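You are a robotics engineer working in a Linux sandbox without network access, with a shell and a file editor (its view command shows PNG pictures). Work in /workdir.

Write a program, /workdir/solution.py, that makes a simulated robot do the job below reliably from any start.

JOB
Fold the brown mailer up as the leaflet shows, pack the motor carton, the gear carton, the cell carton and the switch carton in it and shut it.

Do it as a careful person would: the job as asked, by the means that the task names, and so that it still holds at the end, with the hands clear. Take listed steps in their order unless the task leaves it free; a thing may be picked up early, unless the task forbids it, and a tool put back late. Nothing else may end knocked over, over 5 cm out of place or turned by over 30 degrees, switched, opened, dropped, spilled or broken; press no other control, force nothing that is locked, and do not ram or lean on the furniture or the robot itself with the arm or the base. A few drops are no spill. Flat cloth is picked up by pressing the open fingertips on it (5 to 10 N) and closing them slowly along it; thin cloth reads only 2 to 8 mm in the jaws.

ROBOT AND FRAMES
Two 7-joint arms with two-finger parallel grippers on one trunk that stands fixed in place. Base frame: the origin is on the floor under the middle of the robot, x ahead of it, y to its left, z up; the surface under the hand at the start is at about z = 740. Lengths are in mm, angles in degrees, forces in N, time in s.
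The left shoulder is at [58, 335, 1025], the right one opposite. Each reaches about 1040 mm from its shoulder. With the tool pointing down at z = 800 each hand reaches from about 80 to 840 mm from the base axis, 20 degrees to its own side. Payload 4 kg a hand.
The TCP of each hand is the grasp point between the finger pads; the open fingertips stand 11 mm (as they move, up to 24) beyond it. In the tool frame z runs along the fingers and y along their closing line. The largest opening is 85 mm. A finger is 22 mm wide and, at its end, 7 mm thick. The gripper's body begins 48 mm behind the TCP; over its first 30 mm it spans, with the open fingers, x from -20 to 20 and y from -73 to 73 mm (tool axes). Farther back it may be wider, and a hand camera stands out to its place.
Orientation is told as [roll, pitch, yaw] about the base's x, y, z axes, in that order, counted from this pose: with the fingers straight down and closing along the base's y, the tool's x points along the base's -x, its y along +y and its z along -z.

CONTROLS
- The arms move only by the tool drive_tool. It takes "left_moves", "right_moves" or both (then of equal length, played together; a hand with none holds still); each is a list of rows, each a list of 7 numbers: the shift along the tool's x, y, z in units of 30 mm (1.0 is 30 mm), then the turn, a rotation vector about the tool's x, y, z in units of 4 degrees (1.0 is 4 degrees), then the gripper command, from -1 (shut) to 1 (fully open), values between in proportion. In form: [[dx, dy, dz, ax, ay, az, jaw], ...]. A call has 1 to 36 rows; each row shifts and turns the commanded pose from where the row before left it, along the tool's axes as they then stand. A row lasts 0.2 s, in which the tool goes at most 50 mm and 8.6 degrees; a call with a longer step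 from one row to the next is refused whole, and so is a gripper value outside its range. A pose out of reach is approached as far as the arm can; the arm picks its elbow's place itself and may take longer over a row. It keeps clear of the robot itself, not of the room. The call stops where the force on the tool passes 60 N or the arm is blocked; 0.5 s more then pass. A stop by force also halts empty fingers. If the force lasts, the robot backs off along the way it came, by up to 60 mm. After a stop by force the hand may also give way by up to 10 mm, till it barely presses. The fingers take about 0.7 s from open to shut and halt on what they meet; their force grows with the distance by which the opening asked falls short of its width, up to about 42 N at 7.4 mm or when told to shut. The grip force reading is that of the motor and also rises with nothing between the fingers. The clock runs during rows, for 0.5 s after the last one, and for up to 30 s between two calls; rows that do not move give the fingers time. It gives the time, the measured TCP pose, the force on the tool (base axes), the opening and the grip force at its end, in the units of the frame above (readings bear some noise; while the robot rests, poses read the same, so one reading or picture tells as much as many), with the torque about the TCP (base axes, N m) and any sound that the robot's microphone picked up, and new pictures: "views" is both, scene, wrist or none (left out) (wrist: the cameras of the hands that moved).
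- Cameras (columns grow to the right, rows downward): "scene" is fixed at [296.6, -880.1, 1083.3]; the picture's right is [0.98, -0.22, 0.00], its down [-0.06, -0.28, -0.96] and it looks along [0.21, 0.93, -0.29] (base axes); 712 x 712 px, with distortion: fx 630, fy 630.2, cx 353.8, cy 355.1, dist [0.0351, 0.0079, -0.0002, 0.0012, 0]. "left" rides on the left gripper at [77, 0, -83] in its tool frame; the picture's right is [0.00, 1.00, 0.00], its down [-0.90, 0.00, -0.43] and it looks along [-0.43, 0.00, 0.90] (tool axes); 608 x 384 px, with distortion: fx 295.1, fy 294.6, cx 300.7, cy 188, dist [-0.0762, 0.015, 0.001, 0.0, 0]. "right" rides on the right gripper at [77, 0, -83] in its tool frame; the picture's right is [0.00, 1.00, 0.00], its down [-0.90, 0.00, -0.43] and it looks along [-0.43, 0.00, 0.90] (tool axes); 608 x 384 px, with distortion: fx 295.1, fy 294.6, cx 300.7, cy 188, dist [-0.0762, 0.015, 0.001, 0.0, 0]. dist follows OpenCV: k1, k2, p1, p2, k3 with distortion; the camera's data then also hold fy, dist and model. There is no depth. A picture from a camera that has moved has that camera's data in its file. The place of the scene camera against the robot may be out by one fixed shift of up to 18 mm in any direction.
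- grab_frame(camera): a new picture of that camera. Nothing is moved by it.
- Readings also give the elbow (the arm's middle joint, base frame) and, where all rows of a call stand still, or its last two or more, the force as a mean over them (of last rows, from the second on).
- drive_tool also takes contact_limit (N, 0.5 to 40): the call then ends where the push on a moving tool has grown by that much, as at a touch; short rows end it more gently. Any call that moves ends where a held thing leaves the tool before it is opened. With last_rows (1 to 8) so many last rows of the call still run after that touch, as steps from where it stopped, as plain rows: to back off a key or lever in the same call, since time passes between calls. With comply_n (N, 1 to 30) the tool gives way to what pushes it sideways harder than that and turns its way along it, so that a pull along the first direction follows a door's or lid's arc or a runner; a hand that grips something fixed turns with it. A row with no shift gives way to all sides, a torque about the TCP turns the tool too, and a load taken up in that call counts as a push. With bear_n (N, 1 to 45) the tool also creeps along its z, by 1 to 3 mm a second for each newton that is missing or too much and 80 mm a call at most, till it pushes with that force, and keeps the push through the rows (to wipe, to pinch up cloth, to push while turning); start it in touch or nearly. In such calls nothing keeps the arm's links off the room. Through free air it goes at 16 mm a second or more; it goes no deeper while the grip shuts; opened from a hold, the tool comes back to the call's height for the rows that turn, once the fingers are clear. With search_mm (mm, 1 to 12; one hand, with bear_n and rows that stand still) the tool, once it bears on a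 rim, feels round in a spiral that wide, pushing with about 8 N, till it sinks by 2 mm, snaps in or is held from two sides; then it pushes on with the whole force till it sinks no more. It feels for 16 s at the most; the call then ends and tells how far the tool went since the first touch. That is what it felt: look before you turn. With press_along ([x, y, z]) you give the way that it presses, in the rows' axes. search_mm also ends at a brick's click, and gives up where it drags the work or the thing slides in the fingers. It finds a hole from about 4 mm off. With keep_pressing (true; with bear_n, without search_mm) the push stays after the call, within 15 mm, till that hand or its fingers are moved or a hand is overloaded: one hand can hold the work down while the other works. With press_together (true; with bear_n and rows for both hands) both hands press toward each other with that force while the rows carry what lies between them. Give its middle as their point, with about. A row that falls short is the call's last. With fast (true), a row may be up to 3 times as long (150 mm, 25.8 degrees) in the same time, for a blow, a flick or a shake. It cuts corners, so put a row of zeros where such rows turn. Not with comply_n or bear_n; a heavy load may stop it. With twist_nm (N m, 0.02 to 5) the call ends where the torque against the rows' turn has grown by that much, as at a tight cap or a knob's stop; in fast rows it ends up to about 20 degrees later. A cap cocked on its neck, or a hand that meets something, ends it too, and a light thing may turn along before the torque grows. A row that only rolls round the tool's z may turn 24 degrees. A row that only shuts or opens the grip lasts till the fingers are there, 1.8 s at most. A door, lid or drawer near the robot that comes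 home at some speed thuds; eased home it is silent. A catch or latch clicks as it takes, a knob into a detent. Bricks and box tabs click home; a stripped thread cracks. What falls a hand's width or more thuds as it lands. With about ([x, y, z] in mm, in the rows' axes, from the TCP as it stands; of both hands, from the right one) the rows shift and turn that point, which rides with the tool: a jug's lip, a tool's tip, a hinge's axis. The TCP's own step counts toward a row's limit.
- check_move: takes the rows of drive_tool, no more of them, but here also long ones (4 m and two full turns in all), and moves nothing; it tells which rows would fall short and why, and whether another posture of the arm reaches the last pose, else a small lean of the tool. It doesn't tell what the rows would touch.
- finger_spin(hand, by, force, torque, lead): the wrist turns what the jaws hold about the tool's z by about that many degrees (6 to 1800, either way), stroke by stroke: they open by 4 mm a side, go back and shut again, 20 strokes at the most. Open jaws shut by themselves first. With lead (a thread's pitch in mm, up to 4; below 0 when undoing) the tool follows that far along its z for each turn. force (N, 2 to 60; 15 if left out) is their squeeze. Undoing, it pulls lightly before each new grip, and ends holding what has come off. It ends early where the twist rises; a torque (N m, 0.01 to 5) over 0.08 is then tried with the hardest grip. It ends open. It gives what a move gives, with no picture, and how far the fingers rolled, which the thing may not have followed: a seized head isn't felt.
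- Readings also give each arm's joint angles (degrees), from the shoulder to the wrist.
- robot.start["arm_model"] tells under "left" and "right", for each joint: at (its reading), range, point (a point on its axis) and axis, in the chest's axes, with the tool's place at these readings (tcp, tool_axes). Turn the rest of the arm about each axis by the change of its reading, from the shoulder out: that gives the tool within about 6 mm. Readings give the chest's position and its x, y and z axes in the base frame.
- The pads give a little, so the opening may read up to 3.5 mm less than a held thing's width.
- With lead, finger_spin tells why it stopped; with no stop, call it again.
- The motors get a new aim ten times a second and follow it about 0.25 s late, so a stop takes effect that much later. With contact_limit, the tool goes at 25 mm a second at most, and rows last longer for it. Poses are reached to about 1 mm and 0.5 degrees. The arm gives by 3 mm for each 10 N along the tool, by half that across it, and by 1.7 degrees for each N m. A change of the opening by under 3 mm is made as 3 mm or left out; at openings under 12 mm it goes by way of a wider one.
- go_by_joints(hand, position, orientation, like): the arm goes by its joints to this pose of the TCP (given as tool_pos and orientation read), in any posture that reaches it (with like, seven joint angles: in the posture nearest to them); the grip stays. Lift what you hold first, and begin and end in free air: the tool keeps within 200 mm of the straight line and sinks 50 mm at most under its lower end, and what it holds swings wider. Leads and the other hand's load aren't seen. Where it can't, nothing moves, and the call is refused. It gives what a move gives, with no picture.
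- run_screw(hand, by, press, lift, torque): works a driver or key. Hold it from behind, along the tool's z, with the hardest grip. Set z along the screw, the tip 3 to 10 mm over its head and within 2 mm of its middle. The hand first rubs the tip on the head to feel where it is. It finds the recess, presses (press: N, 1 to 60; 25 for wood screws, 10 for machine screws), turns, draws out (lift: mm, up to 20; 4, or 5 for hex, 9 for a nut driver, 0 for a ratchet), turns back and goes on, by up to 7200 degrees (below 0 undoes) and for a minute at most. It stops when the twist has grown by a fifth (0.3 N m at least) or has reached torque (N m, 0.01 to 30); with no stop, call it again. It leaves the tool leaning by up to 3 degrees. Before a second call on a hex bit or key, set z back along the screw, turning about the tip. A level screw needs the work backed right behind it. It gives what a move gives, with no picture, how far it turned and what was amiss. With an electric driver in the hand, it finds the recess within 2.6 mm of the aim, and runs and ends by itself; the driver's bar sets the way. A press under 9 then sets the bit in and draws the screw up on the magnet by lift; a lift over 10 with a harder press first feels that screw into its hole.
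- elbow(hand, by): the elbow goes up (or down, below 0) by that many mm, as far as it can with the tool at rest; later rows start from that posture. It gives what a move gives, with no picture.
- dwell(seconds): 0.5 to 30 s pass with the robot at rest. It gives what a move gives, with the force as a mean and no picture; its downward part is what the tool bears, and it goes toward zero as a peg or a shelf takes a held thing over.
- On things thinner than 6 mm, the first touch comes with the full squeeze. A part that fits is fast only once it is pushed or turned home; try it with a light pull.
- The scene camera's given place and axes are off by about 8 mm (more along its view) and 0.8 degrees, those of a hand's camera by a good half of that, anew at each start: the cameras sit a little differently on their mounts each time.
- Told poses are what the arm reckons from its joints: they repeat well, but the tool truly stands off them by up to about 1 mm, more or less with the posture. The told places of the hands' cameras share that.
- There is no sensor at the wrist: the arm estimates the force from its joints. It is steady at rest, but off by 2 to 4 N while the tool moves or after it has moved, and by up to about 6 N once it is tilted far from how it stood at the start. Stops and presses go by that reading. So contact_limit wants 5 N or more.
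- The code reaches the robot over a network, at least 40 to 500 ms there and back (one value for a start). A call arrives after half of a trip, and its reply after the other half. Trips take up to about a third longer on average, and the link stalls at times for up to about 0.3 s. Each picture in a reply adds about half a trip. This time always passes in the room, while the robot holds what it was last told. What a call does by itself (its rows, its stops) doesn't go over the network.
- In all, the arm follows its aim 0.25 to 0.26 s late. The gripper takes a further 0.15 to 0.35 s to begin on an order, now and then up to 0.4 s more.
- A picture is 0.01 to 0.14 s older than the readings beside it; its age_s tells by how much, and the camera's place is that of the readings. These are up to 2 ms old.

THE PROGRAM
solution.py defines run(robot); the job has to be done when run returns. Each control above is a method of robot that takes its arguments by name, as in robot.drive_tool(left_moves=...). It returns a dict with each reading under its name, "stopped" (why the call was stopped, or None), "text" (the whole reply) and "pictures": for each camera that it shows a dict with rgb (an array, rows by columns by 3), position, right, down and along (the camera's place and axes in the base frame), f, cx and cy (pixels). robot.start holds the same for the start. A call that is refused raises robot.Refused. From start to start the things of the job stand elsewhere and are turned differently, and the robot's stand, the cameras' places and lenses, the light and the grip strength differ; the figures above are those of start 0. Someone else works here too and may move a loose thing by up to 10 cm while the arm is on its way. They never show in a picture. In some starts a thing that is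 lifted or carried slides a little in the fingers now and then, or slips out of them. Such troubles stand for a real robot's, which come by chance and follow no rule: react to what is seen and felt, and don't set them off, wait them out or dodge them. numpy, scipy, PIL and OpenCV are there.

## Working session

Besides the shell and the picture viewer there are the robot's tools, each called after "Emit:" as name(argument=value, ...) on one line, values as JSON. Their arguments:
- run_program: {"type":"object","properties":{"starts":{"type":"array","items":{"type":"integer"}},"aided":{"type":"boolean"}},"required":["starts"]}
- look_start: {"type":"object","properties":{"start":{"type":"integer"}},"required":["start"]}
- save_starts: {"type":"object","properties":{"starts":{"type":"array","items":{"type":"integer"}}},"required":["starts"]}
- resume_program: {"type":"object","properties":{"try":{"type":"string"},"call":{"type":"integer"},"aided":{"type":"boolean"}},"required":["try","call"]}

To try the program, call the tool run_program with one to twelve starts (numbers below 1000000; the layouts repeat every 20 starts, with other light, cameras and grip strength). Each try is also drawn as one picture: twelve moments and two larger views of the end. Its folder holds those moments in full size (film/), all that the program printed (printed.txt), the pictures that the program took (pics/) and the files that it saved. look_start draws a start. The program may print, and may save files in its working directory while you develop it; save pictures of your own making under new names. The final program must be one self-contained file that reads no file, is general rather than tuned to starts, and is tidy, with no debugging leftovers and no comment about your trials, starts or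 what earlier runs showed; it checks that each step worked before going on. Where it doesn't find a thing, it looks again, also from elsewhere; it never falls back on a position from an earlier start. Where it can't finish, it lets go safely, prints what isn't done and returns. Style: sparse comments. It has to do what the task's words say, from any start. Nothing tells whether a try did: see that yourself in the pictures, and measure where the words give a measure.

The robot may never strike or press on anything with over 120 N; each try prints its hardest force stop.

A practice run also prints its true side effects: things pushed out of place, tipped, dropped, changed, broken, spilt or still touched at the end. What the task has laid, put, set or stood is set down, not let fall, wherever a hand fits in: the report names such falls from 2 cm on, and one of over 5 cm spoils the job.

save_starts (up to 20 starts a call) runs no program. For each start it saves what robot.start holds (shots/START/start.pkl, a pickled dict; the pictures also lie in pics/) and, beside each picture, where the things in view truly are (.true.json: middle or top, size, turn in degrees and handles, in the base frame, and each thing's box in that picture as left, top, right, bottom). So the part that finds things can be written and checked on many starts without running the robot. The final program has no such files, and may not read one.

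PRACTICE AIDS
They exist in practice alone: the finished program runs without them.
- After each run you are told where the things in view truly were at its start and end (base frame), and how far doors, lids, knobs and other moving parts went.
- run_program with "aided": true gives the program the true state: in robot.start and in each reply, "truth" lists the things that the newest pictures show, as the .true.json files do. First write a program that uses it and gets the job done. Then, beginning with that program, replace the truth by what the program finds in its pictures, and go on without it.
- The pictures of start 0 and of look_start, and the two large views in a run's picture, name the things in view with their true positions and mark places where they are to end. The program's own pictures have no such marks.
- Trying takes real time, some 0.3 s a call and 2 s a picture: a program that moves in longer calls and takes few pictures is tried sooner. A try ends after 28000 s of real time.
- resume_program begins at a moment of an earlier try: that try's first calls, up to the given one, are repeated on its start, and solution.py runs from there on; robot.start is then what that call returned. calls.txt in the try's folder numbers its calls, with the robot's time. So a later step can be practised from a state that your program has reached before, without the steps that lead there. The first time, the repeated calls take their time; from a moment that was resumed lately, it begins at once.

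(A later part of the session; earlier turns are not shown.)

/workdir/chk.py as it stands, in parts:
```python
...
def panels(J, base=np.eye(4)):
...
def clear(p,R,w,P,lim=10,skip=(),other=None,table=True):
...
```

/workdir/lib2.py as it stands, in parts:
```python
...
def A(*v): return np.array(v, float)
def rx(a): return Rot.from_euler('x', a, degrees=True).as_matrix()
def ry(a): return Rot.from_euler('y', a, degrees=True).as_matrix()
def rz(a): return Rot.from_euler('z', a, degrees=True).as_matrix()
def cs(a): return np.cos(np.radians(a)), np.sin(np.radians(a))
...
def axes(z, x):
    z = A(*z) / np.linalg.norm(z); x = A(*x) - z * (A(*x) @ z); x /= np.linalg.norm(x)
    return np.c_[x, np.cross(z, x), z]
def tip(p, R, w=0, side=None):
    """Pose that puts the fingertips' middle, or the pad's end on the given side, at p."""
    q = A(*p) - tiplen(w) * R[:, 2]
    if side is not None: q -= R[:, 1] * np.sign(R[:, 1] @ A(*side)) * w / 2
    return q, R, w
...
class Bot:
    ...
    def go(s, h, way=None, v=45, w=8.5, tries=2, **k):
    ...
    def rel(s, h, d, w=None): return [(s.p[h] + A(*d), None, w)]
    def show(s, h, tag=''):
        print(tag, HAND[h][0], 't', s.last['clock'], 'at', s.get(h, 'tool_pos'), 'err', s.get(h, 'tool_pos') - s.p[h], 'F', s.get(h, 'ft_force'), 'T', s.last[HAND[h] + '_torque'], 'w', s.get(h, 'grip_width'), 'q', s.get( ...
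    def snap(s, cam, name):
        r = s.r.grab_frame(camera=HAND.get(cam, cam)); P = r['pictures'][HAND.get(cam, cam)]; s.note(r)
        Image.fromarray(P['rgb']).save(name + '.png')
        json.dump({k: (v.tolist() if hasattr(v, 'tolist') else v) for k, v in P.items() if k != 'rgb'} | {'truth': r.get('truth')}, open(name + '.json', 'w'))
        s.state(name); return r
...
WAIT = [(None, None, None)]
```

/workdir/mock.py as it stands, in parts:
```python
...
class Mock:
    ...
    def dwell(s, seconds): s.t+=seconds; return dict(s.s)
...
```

View /workdir/w/m.png

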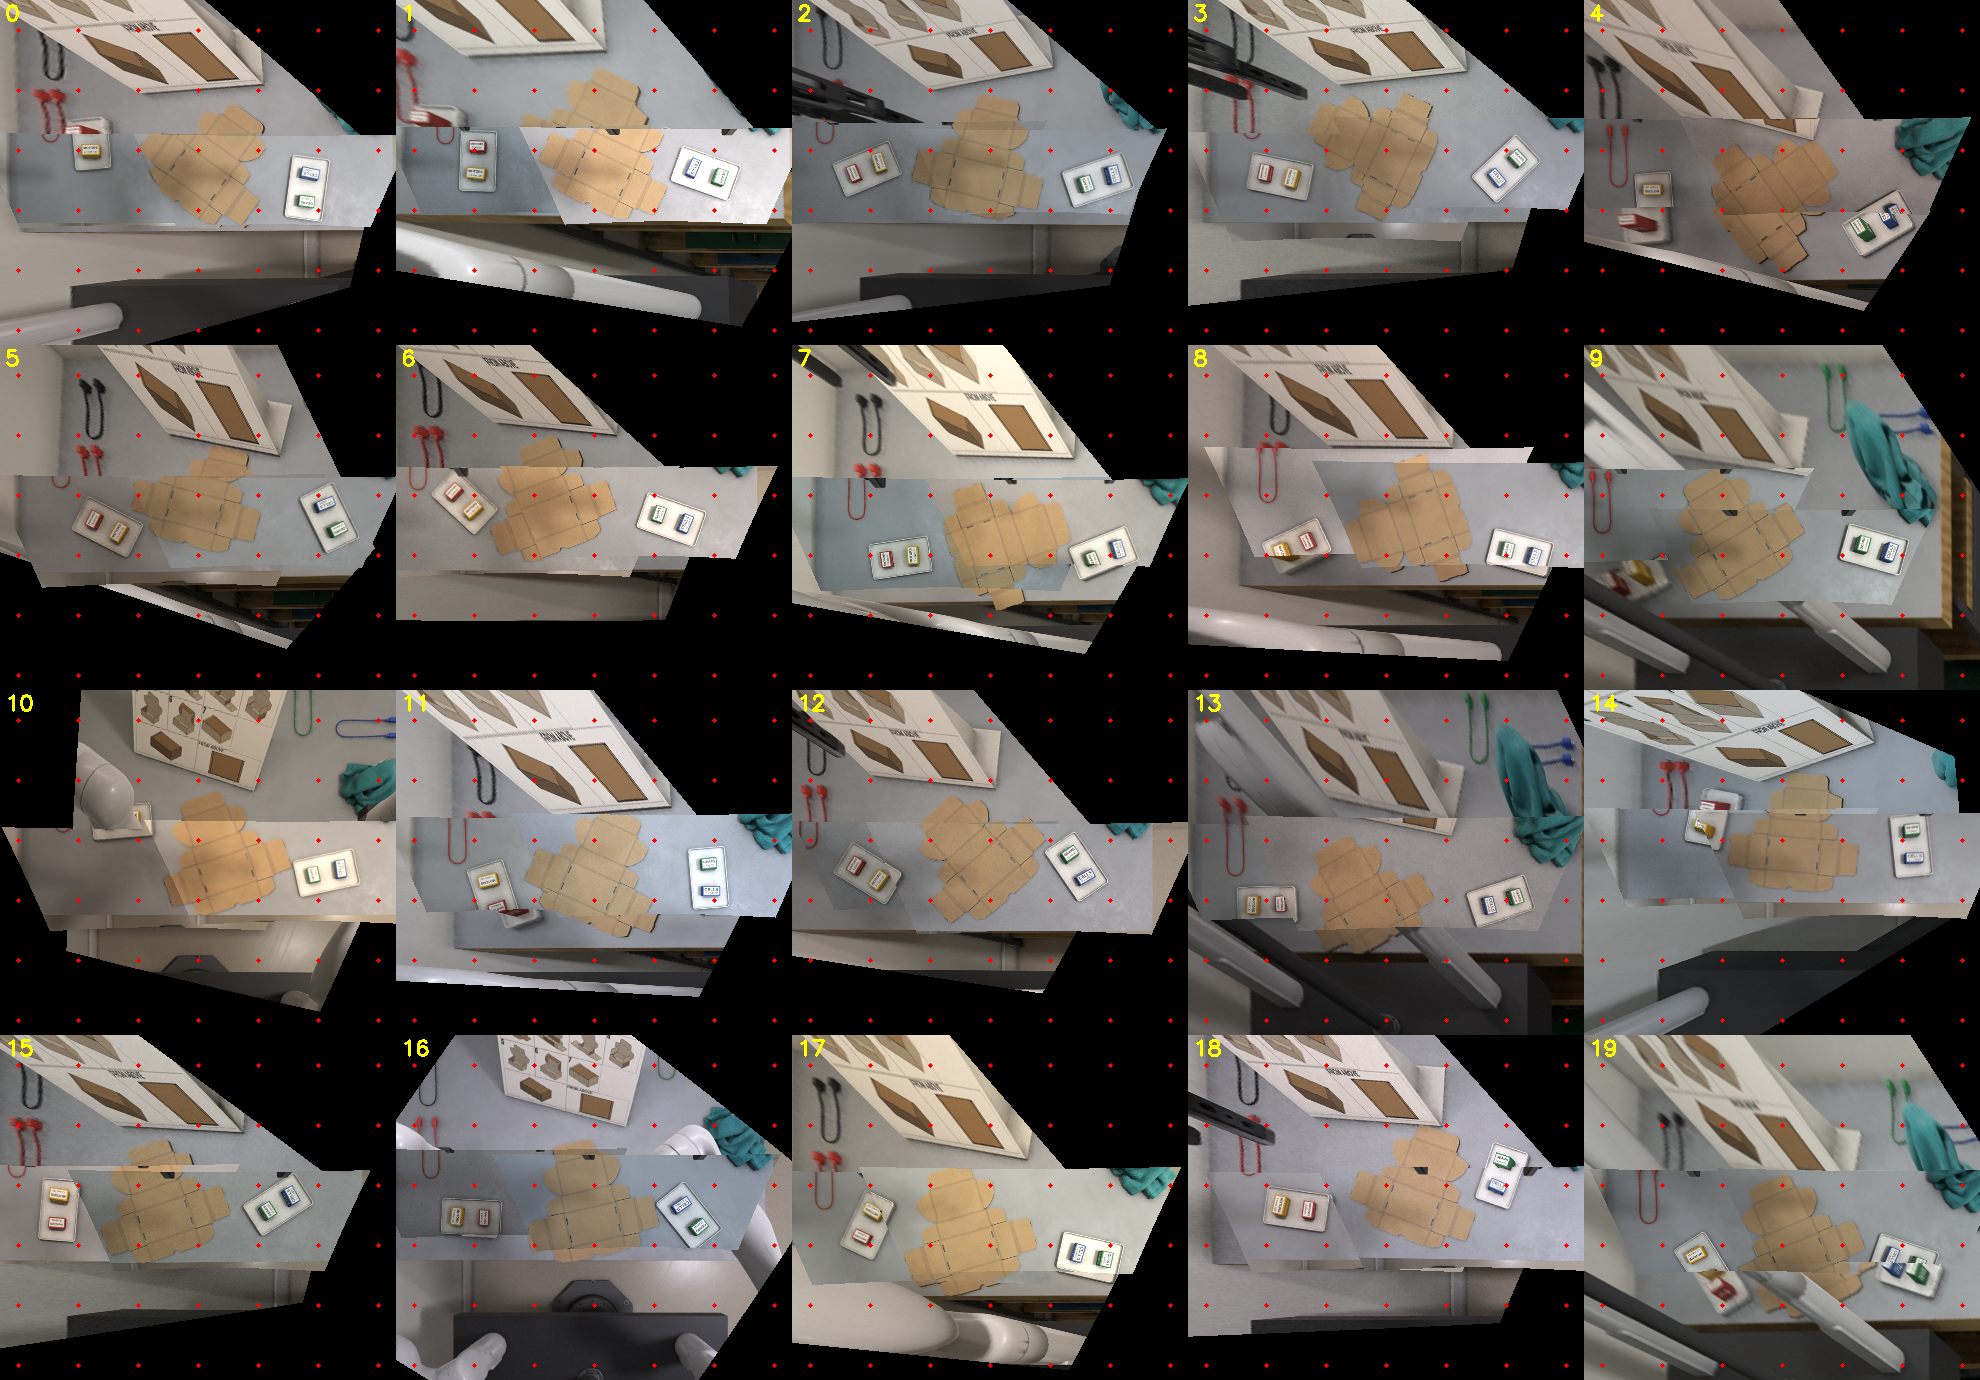

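```bash
cd /workdir; cat > st.py <<'EOF'
def ray(a): return A(0, -cs(a)[0], cs(a)[1])
def wall_tool(phi, h=1): return axes(-ray(phi), (-h, 0, 0))
def side_tool(h, tilt, ahead=0):
    """Camera to the front, wrist leaning to the hand's own side and swung to the front."""
    return rz(-h * ahead) @ ry(h * tilt) @ axes((0, 0, -1), (0, -1, 0))
def on_front(h, u, phi, w=0, v=-56.5, z=0): return tip(A(u, v, z + 1.4) + 26 * ray(phi), wall_tool(phi, h), w)

def cage(b, F, path, d=1):
    def corner(h, gap, z):
        e = -h * d
        return tip((h * (152 + gap), e * (71 + gap), z), axes((0, 0, -1), (-h * e, -1, 0)))
    b.go({h: F(corner(h, 10, 60), corner(h, 10, 6)) for h in (1, -1)})
    b.go({h: F(corner(h, 10, 0), corner(h, 0, 0)) for h in (1, -1)}, v=5)
    b.show(1); b.show(-1)
    b.go({h: [G(corner(h, 0, 0))[0] for G in path] for h in (1, -1)}, v=15, w=3)
    b.go({h: path[-1](corner(h, 4, 0), corner(h, 6, 10), corner(h, 10, 60)) for h in (1, -1)})

def back_crease(b, F, G, u=50, top=158):
    H = A(u, 56.5, 1.4); near = (0, -1, 0)
    RL = ry(-25) @ rx(-15) @ axes((0, 0, -1), (1, 0, 0)); dn = list(RL.T @ A(0, 0, -1))
    R = wall_tool(60); on_pad = lambda a, l, out=0: tip(H + 170 * ray(a) + l * R[:, 2] - A(0, out, 0), R, 56, near)
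    b.go({-1: F(tip((-55, 95, 60), RL), tip((-55, 95, 9), RL)), 1: F(tip(H + A(0, -180, 70), R, 56, near), on_pad(0, 20, 14))})
    b.go(-1, WAIT * 3, bear_n=22, press_along=dn, keep_pressing=True); b.show(1)
    b.go(1, F(*[on_pad(a, l) for a, l in [(0, 20), (5, 20), (10, 21), (20, 22), (30, 23), (40, 24), (50, 25)]]), v=15)
    pinch = lambda a, phi, sink=0: tip(H + (113 - sink) * ray(a) + 26 * ray(phi), wall_tool(phi))
    b.go(1, F(pinch(60, 60)[:2] + (56,)) + [(None, None, 0)]); b.show(1, 'pinch')
    b.go(1, F(pinch(70, 75, 1), pinch(78, 86, 2), pinch(86, 95, 3))); b.show(1)
    b.go(-1, b.rel(-1, (10, 0, 25)) + b.rel(-1, (-30, 230, 150)))
    arc = [pinch(95, 98, 3), pinch(105, 101, 3), pinch(115, 104, 2), pinch(125, 108), pinch(135, 112), pinch(145, 115)]
    b.go(1, F(*arc, pinch(top, 118))); b.show(1); b.snap('scene', 'a2')
    b.r.dwell(seconds=8); b.snap('scene', 'a3')
    b.go(1, F(pinch(145, 115), pinch(130, 108), pinch(115, 100, -2), pinch(100, 90, -6), pinch(85, 72, -8), pinch(70, 65, -6)) + G(on_front(1, u, 65, z=70, v=-70), on_front(1, u, 75, z=20), on_front(1, u, 90), on_front(1, u, 103))); b.show(1); b.snap('scene', 'a4')
    b.r.dwell(seconds=3)
    b.go(1, G(on_front(1, u, 90))); b.show(1); b.snap(1, 'a5')

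def ear_path(h, e, top=145):
    out = []
    for t in np.linspace(0, top, 9):
        c, s = cs(t); n = A(h * s, e * c, 0); R = side_tool(h, 45, 8 + 17 * t / top if e > 0 else 0)
        reach = max(-n @ (R @ A(x, y, z)) for x in (-11, 11) for y, z in ((-7, 0), (7, 0), (-13, -6), (13, -6)))
        out.append(tip(A(85 * h, 56.5 * e, 24) + 36 * A(h * c, -e * s, 0) + (1.4 + reach) * n, R))
    return out
def shifted(pose, *d): return pose[0] + A(*d), pose[1], pose[2]
def ears(b, F, h):
    P = ear_path(h, 1); Q = ear_path(h, -1)
    b.go(h, F(shifted(P[0], 70 * h, 14, 70), shifted(P[0], 45 * h, 14, 0), shifted(P[0], 0, 12, 0))); b.show(h)
    b.go(h, F(*P), v=15); b.snap('scene', 'e%d_1' % h)
    b.go(h, F(shifted(P[-1], 25 * h, -5, 10), shifted(P[-1], 75 * h, -25, 45), shifted(Q[0], 35 * h, -14, 45), shifted(Q[0], 0, -12, 0)))
    b.go(h, F(*Q), v=15); b.snap('scene', 'e%d_2' % h)
    b.go(h, F(shifted(Q[-1], 25 * h, 5, 10), shifted(Q[-1], 75 * h, 5, 50), shifted(Q[-1], 150 * h, 5, 90))); b.snap(h, 'e%d_3' % h)

def rolled(pose, h, a):
    R = ry(-h * a); o = A(-88 * h, 0, 0)
    return o + R @ (pose[0] - o), R @ pose[1], pose[2]
def roll_path(h):
    T = lambda th: rx(6) @ side_tool(h, th); inner = (-h, 0, 0)
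    up = [tip((h * u, -6, z), T(th), w, inner) for u, z, th, w in [(165, 32, 55, 0), (150, 55, 55, 0), (130, 72, 56, 22), (110, 80, 58, 42), (88, 82, 59, 50)]]
    over = [tip((h * 92, -6, 30), T(th), w, (h, 0, 0)) for th, w in [(58, 50), (47, 50), (38, 46), (30, 42), (22, 37), (14, 33), (4, 24), (0, 18)]]
    return up, over
def side(b, F, h, hold):
    up, over = roll_path(h)
    b.go({-h: F(rolled(hold, h, 14)), h: F(shifted(up[0], 75 * h, 0, 55))})
    b.go(h, F(shifted(up[0], 58 * h, 0, 8), shifted(up[0], 14 * h, 0, -4))); b.snap('scene', 's%d_0' % h)
    b.go({-h: F(shifted(hold, 0, 0, -1)), h: F(up[0])}, w=3); b.snap(-h, 's%d_1' % h)
    b.go(h, F(*up[1:]), v=10); b.snap(-h, 's%d_2' % h); b.show(h)
    b.go(h, F(*over[:2]), v=10, w=4); b.snap(-h, 's%d_3' % h); b.show(h)
    b.go(h, F(*over[2:]), v=10, w=4); b.snap(-h, 's%d_4' % h); b.show(h)
    b.go(h, F(tip((h * 84.7, -6, 30), over[-1][1], 0))); b.snap(-h, 's%d_5' % h); b.show(h)
EOF
cat > w/t2.py <<'EOF'
import sys; sys.path.insert(0,'/workdir')
exec(open('/workdir/lib2.py').read()); exec(open('/workdir/st.py').read())
import chk
h=-1; hold=on_front(1,50,90,3)
for e,k in((1,'beL'),(-1,'feL')):
    for t,P in zip(np.linspace(0,145,9),ear_path(h,e)):
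        print(k,t,chk.clear(*P,chk.panels({'f':90,'b':88,k:t,**({'beL':75} if e<0 else {})}),other=hold))
up,over=roll_path(h)
J={'f':90,'b':88,'beL':88,'feL':88}
for P in up+over: print(chk.clear(*P,{k:v for k,v in chk.panels(J).items() if k not in('oL','pL','iL')},other=hold))
EOF
python w/t2.py
```

```text
beL 0.0 pad-beL -1, link-wL 7, hands 108
beL 18.125 pad-beL -1, hands 107
beL 36.25 pad-beL -1, hands 101
beL 54.375 pad-beL -1, hands 92
beL 72.5 pad-beL -1, hands 78
beL 90.625 pad-beL -0, hands 63
beL 108.75 pad-beL 0, hands 47
beL 126.875 pad-beL 0, hands 35
beL 145.0 pad-beL 1, hands 24
feL 0.0 pad-feL -0, hands 85
feL 18.125 pad-feL -0, hands 87
feL 36.25 pad-feL -0, hands 85
feL 54.375 pad-feL -0, hands 79
feL 72.5 pad-feL -0, hands 68
feL 90.625 pad-feL -0, hands 55
feL 108.75 pad-feL -0, hands 46
feL 126.875 pad-feL -0, link-beL 8, hands 37
feL 145.0 pad-feL -0, link-feL 8, hands 27
hands 137
hands 112
hands 87
hands 66
hands 48
pad-feL 4, pad-beL 4, hands 38
pad-feL 4, pad-beL 4, hands 21
pad-feL 4, pad-beL 4, hands 14
pad-feL 4, pad-beL 4, hands 7
pad-feL 4, pad-beL 4, hands 3
pad-feL 4, pad-beL 4, hands 3
pad-feL 4, pad-beL 4, hands 1
pad-feL 4, pad-beL 4, hands 1
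```

```bash
cd /workdir && ls -la . w runs && cat lib2.py
```

```text
.:
total 76
drwxr-xr-x  7 agent agent 4096 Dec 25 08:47 .
drwxr-xr-x 22 root  root  4096 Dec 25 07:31 ..
-rw-r--r--  1 agent agent 6558 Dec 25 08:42 chk.py
-rw-r--r--  1 agent agent 3037 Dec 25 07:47 lib.py
-rw-r--r--  1 agent agent 4793 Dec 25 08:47 lib2.py
-rw-r--r--  1 agent agent 2175 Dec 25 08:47 mock.py
-rw-r--r--  1 agent agent  887 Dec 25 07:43 mont.py
drwxr-xr-x  2 agent agent 4096 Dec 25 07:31 pics
drwxr-xr-x 16 agent agent 4096 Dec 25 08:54 runs
drwxr-xr-x 22 agent agent 4096 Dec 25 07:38 shots
-rw-r--r--  1 agent agent 7157 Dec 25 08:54 solution.py
-rw-r--r--  1 agent agent 4647 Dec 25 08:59 st.py
drwxr-xr-x  3 agent agent 4096 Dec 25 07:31 start0
drwxr-xr-x  2 agent agent 4096 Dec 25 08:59 w

runs:
total 64
drwxr-xr-x 16 agent agent 4096 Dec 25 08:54 .
drwxr-xr-x  7 agent agent 4096 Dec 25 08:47 ..
drwxr-xr-x  4 agent agent 4096 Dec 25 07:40 002_start0
drwxr-xr-x  4 agent agent 4096 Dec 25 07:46 003_start14
drwxr-xr-x  4 agent agent 4096 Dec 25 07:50 004_start14
drwxr-xr-x  4 agent agent 4096 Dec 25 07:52 005_start14
drwxr-xr-x  4 agent agent 4096 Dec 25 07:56 006_start14
drwxr-xr-x  4 agent agent 4096 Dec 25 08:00 007_start14
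drwxr-xr-x  4 agent agent 4096 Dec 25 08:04 008_start14
drwxr-xr-x  4 agent agent 4096 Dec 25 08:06 009_start14
drwxr-xr-x  4 agent agent 4096 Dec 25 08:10 010_start14
drwxr-xr-x  4 agent agent 4096 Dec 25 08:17 011_start14
drwxr-xr-x  4 agent agent 4096 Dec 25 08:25 012_start14
drwxr-xr-x  4 agent agent 4096 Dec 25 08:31 013_start14
drwxr-xr-x  4 agent agent 4096 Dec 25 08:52 014_start14
drwxr-xr-x  4 agent agent 4096 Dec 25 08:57 015_start14

w:
total 9632
drwxr-xr-x 2 agent agent    4096 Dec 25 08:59 .
drwxr-xr-x 7 agent agent    4096 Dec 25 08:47 ..
-rw-r--r-- 1 agent agent    1243 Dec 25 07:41 geo.py
-rw-r--r-- 1 agent agent   71418 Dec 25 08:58 lay.pkl
-rw-r--r-- 1 agent agent     623 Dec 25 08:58 lay.py
-rw-r--r-- 1 agent agent  666354 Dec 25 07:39 leaf.png
-rw-r--r-- 1 agent agent 2974661 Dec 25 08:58 m.png
-rw-r--r-- 1 agent agent    1014 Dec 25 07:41 rect.py
-rw-r--r-- 1 agent agent  901963 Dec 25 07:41 rect_a0.png
-rw-r--r-- 1 agent agent  950139 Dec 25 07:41 rect_a2.png
-rw-r--r-- 1 agent agent 4252557 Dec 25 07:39 scenes.png
-rw-r--r-- 1 agent agent     581 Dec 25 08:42 t1.py
-rw-r--r-- 1 agent agent     529 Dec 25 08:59 t2.py
-rw-r--r-- 1 agent agent    1012 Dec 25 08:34 top.py
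import numpy as np, cv2, json, time
from scipy.spatial.transform import Rotation as Rot
from PIL import Image
np.set_printoptions(precision=1, suppress=True, linewidth=200)
R0 = np.diag([-1.0, 1.0, -1.0])
HAND = {1: 'right', -1: 'left'}
def A(*v): return np.array(v, float)
def rx(a): return Rot.from_euler('x', a, degrees=True).as_matrix()
def ry(a): return Rot.from_euler('y', a, degrees=True).as_matrix()
def rz(a): return Rot.from_euler('z', a, degrees=True).as_matrix()
def cs(a): return np.cos(np.radians(a)), np.sin(np.radians(a))
def ori2R(o): return Rot.from_euler('xyz', o, degrees=True).as_matrix() @ R0
def tiplen(w): return np.sqrt(57.5 ** 2 - (w / 2 - 5.7) ** 2) - 33
def axes(z, x):
    z = A(*z) / np.linalg.norm(z); x = A(*x) - z * (A(*x) @ z); x /= np.linalg.norm(x)
    return np.c_[x, np.cross(z, x), z]
def tip(p, R, w=0, side=None):
    """Pose that puts the fingertips' middle, or the pad's end on the given side, at p."""
    q = A(*p) - tiplen(w) * R[:, 2]
    if side is not None: q -= R[:, 1] * np.sign(R[:, 1] @ A(*side)) * w / 2
    return q, R, w
class Frame:
    def __init__(s, x, y, yaw, z=740): s.o = A(x, y, z); s.yaw = yaw; s.M = rz(yaw)
    def __call__(s, *way): return [(s.o + s.M @ p, s.M @ R, w) for p, R, w in way]
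    def local(s, p): return s.M.T @ (A(*p) - s.o)
class Bot:
    def __init__(s, robot):
        s.r = robot; s.last = robot.start; s.p = {}; s.R = {}; s.w = {}; s.T = {}
        s.sync(); s.note(s.last)
        for h in (1, -1):
            w = s.last[HAND[h] + '_grip_width']; s.w[h] = 0 if w < 13 else min(w, 85)
    def note(s, r):
        t = r.get('truth')
        if t:
            for x in (t['things'] if isinstance(t, dict) else t): s.T[x['name'].replace('brown mailer ', '')] = x
    def get(s, h, k): return np.array(s.last[HAND[h] + '_' + k], float)
    def sync(s, hs=(1, -1)):
        for h in hs: s.p[h] = s.get(h, 'tool_pos'); s.R[h] = ori2R(s.get(h, 'orientation'))
    def steps(s, ways, v, w):
        cur = {h: (s.p[h], s.R[h], s.w[h]) for h in ways}; out = []
        for k in range(max(len(x) for x in ways.values())):
            to = {h: tuple(b if a is None else a for a, b in zip(x[min(k, len(x) - 1)], cur[h])) for h, x in ways.items()}
            rv = {h: Rot.from_matrix(cur[h][1].T @ to[h][1]).as_rotvec(degrees=True) for h in ways}
            n = int(np.ceil(max(max(np.linalg.norm(to[h][0] - cur[h][0]) / v, np.linalg.norm(rv[h]) / w, 1e-3) for h in ways)))
            for t in np.arange(1, n + 1) / n:
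                out.append({h: (cur[h][0] + t * (to[h][0] - cur[h][0]), cur[h][1] @ Rot.from_rotvec(t * rv[h], degrees=True).as_matrix(), cur[h][2] + t * (to[h][2] - cur[h][2])) for h in ways})
            cur = to
        return out
    def go(s, h, way=None, v=45, w=8.5, tries=2, **k):
        ways = h if way is None else {h: way}; todo = s.steps(ways, v, w)
        while todo:
            part, todo = todo[:36], todo[36:]; rows = {HAND[h] + '_moves': [] for h in ways}
            for st in part:
                for h, (p, R, g) in st.items():
                    rows[HAND[h] + '_moves'].append([float(x) for x in np.r_[s.R[h].T @ (p - s.p[h]) / 30, Rot.from_matrix(s.R[h].T @ R).as_rotvec(degrees=True) / 4, np.clip(g / 42.5 - 1, -1, 1)]])
                    s.p[h], s.R[h], s.w[h] = p, R, g
            s.last = s.r.drive_tool(**rows, **k)
            if 'sound' in s.last['text'] or 'click' in s.last['text']: print('SOUND', [l for l in s.last['text'].split('\n') if 'sound' in l or 'click' in l])
            if s.last['stopped']:
                print('STOP', s.last['stopped'][:150]); s.sync(); return False
        if 'bear_n' in k: s.sync(ways)
        return True
    def rel(s, h, d, w=None): return [(s.p[h] + A(*d), None, w)]
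    def show(s, h, tag=''):
        print(tag, HAND[h][0], 't', s.last['clock'], 'at', s.get(h, 'tool_pos'), 'err', s.get(h, 'tool_pos') - s.p[h], 'F', s.get(h, 'ft_force'), 'T', s.last[HAND[h] + '_torque'], 'w', s.get(h, 'grip_width'), 'q', s.get(h, 'joint angles').round().astype(int))
    def snap(s, cam, name):
        r = s.r.grab_frame(camera=HAND.get(cam, cam)); P = r['pictures'][HAND.get(cam, cam)]; s.note(r)
        Image.fromarray(P['rgb']).save(name + '.png')
        json.dump({k: (v.tolist() if hasattr(v, 'tolist') else v) for k, v in P.items() if k != 'rgb'} | {'truth': r.get('truth')}, open(name + '.json', 'w'))
        s.state(name); return r
    def state(s, tag=''):
        m = s.T.get('brown mailer')
        if m: print('  ', tag, m['centre'], m.get('yaw'), m.get('tilt'), ' '.join('%s=%.0f' % (''.join(w[0] for w in k.split()), v['now']) for k, v in sorted(s.T.items()) if abs(v.get('now', 0)) >= 2))
    def frame(s):
        m = s.T['brown mailer']; return Frame(*m['centre'][:2], m['yaw'])
WAIT = [(None, None, None)]
```

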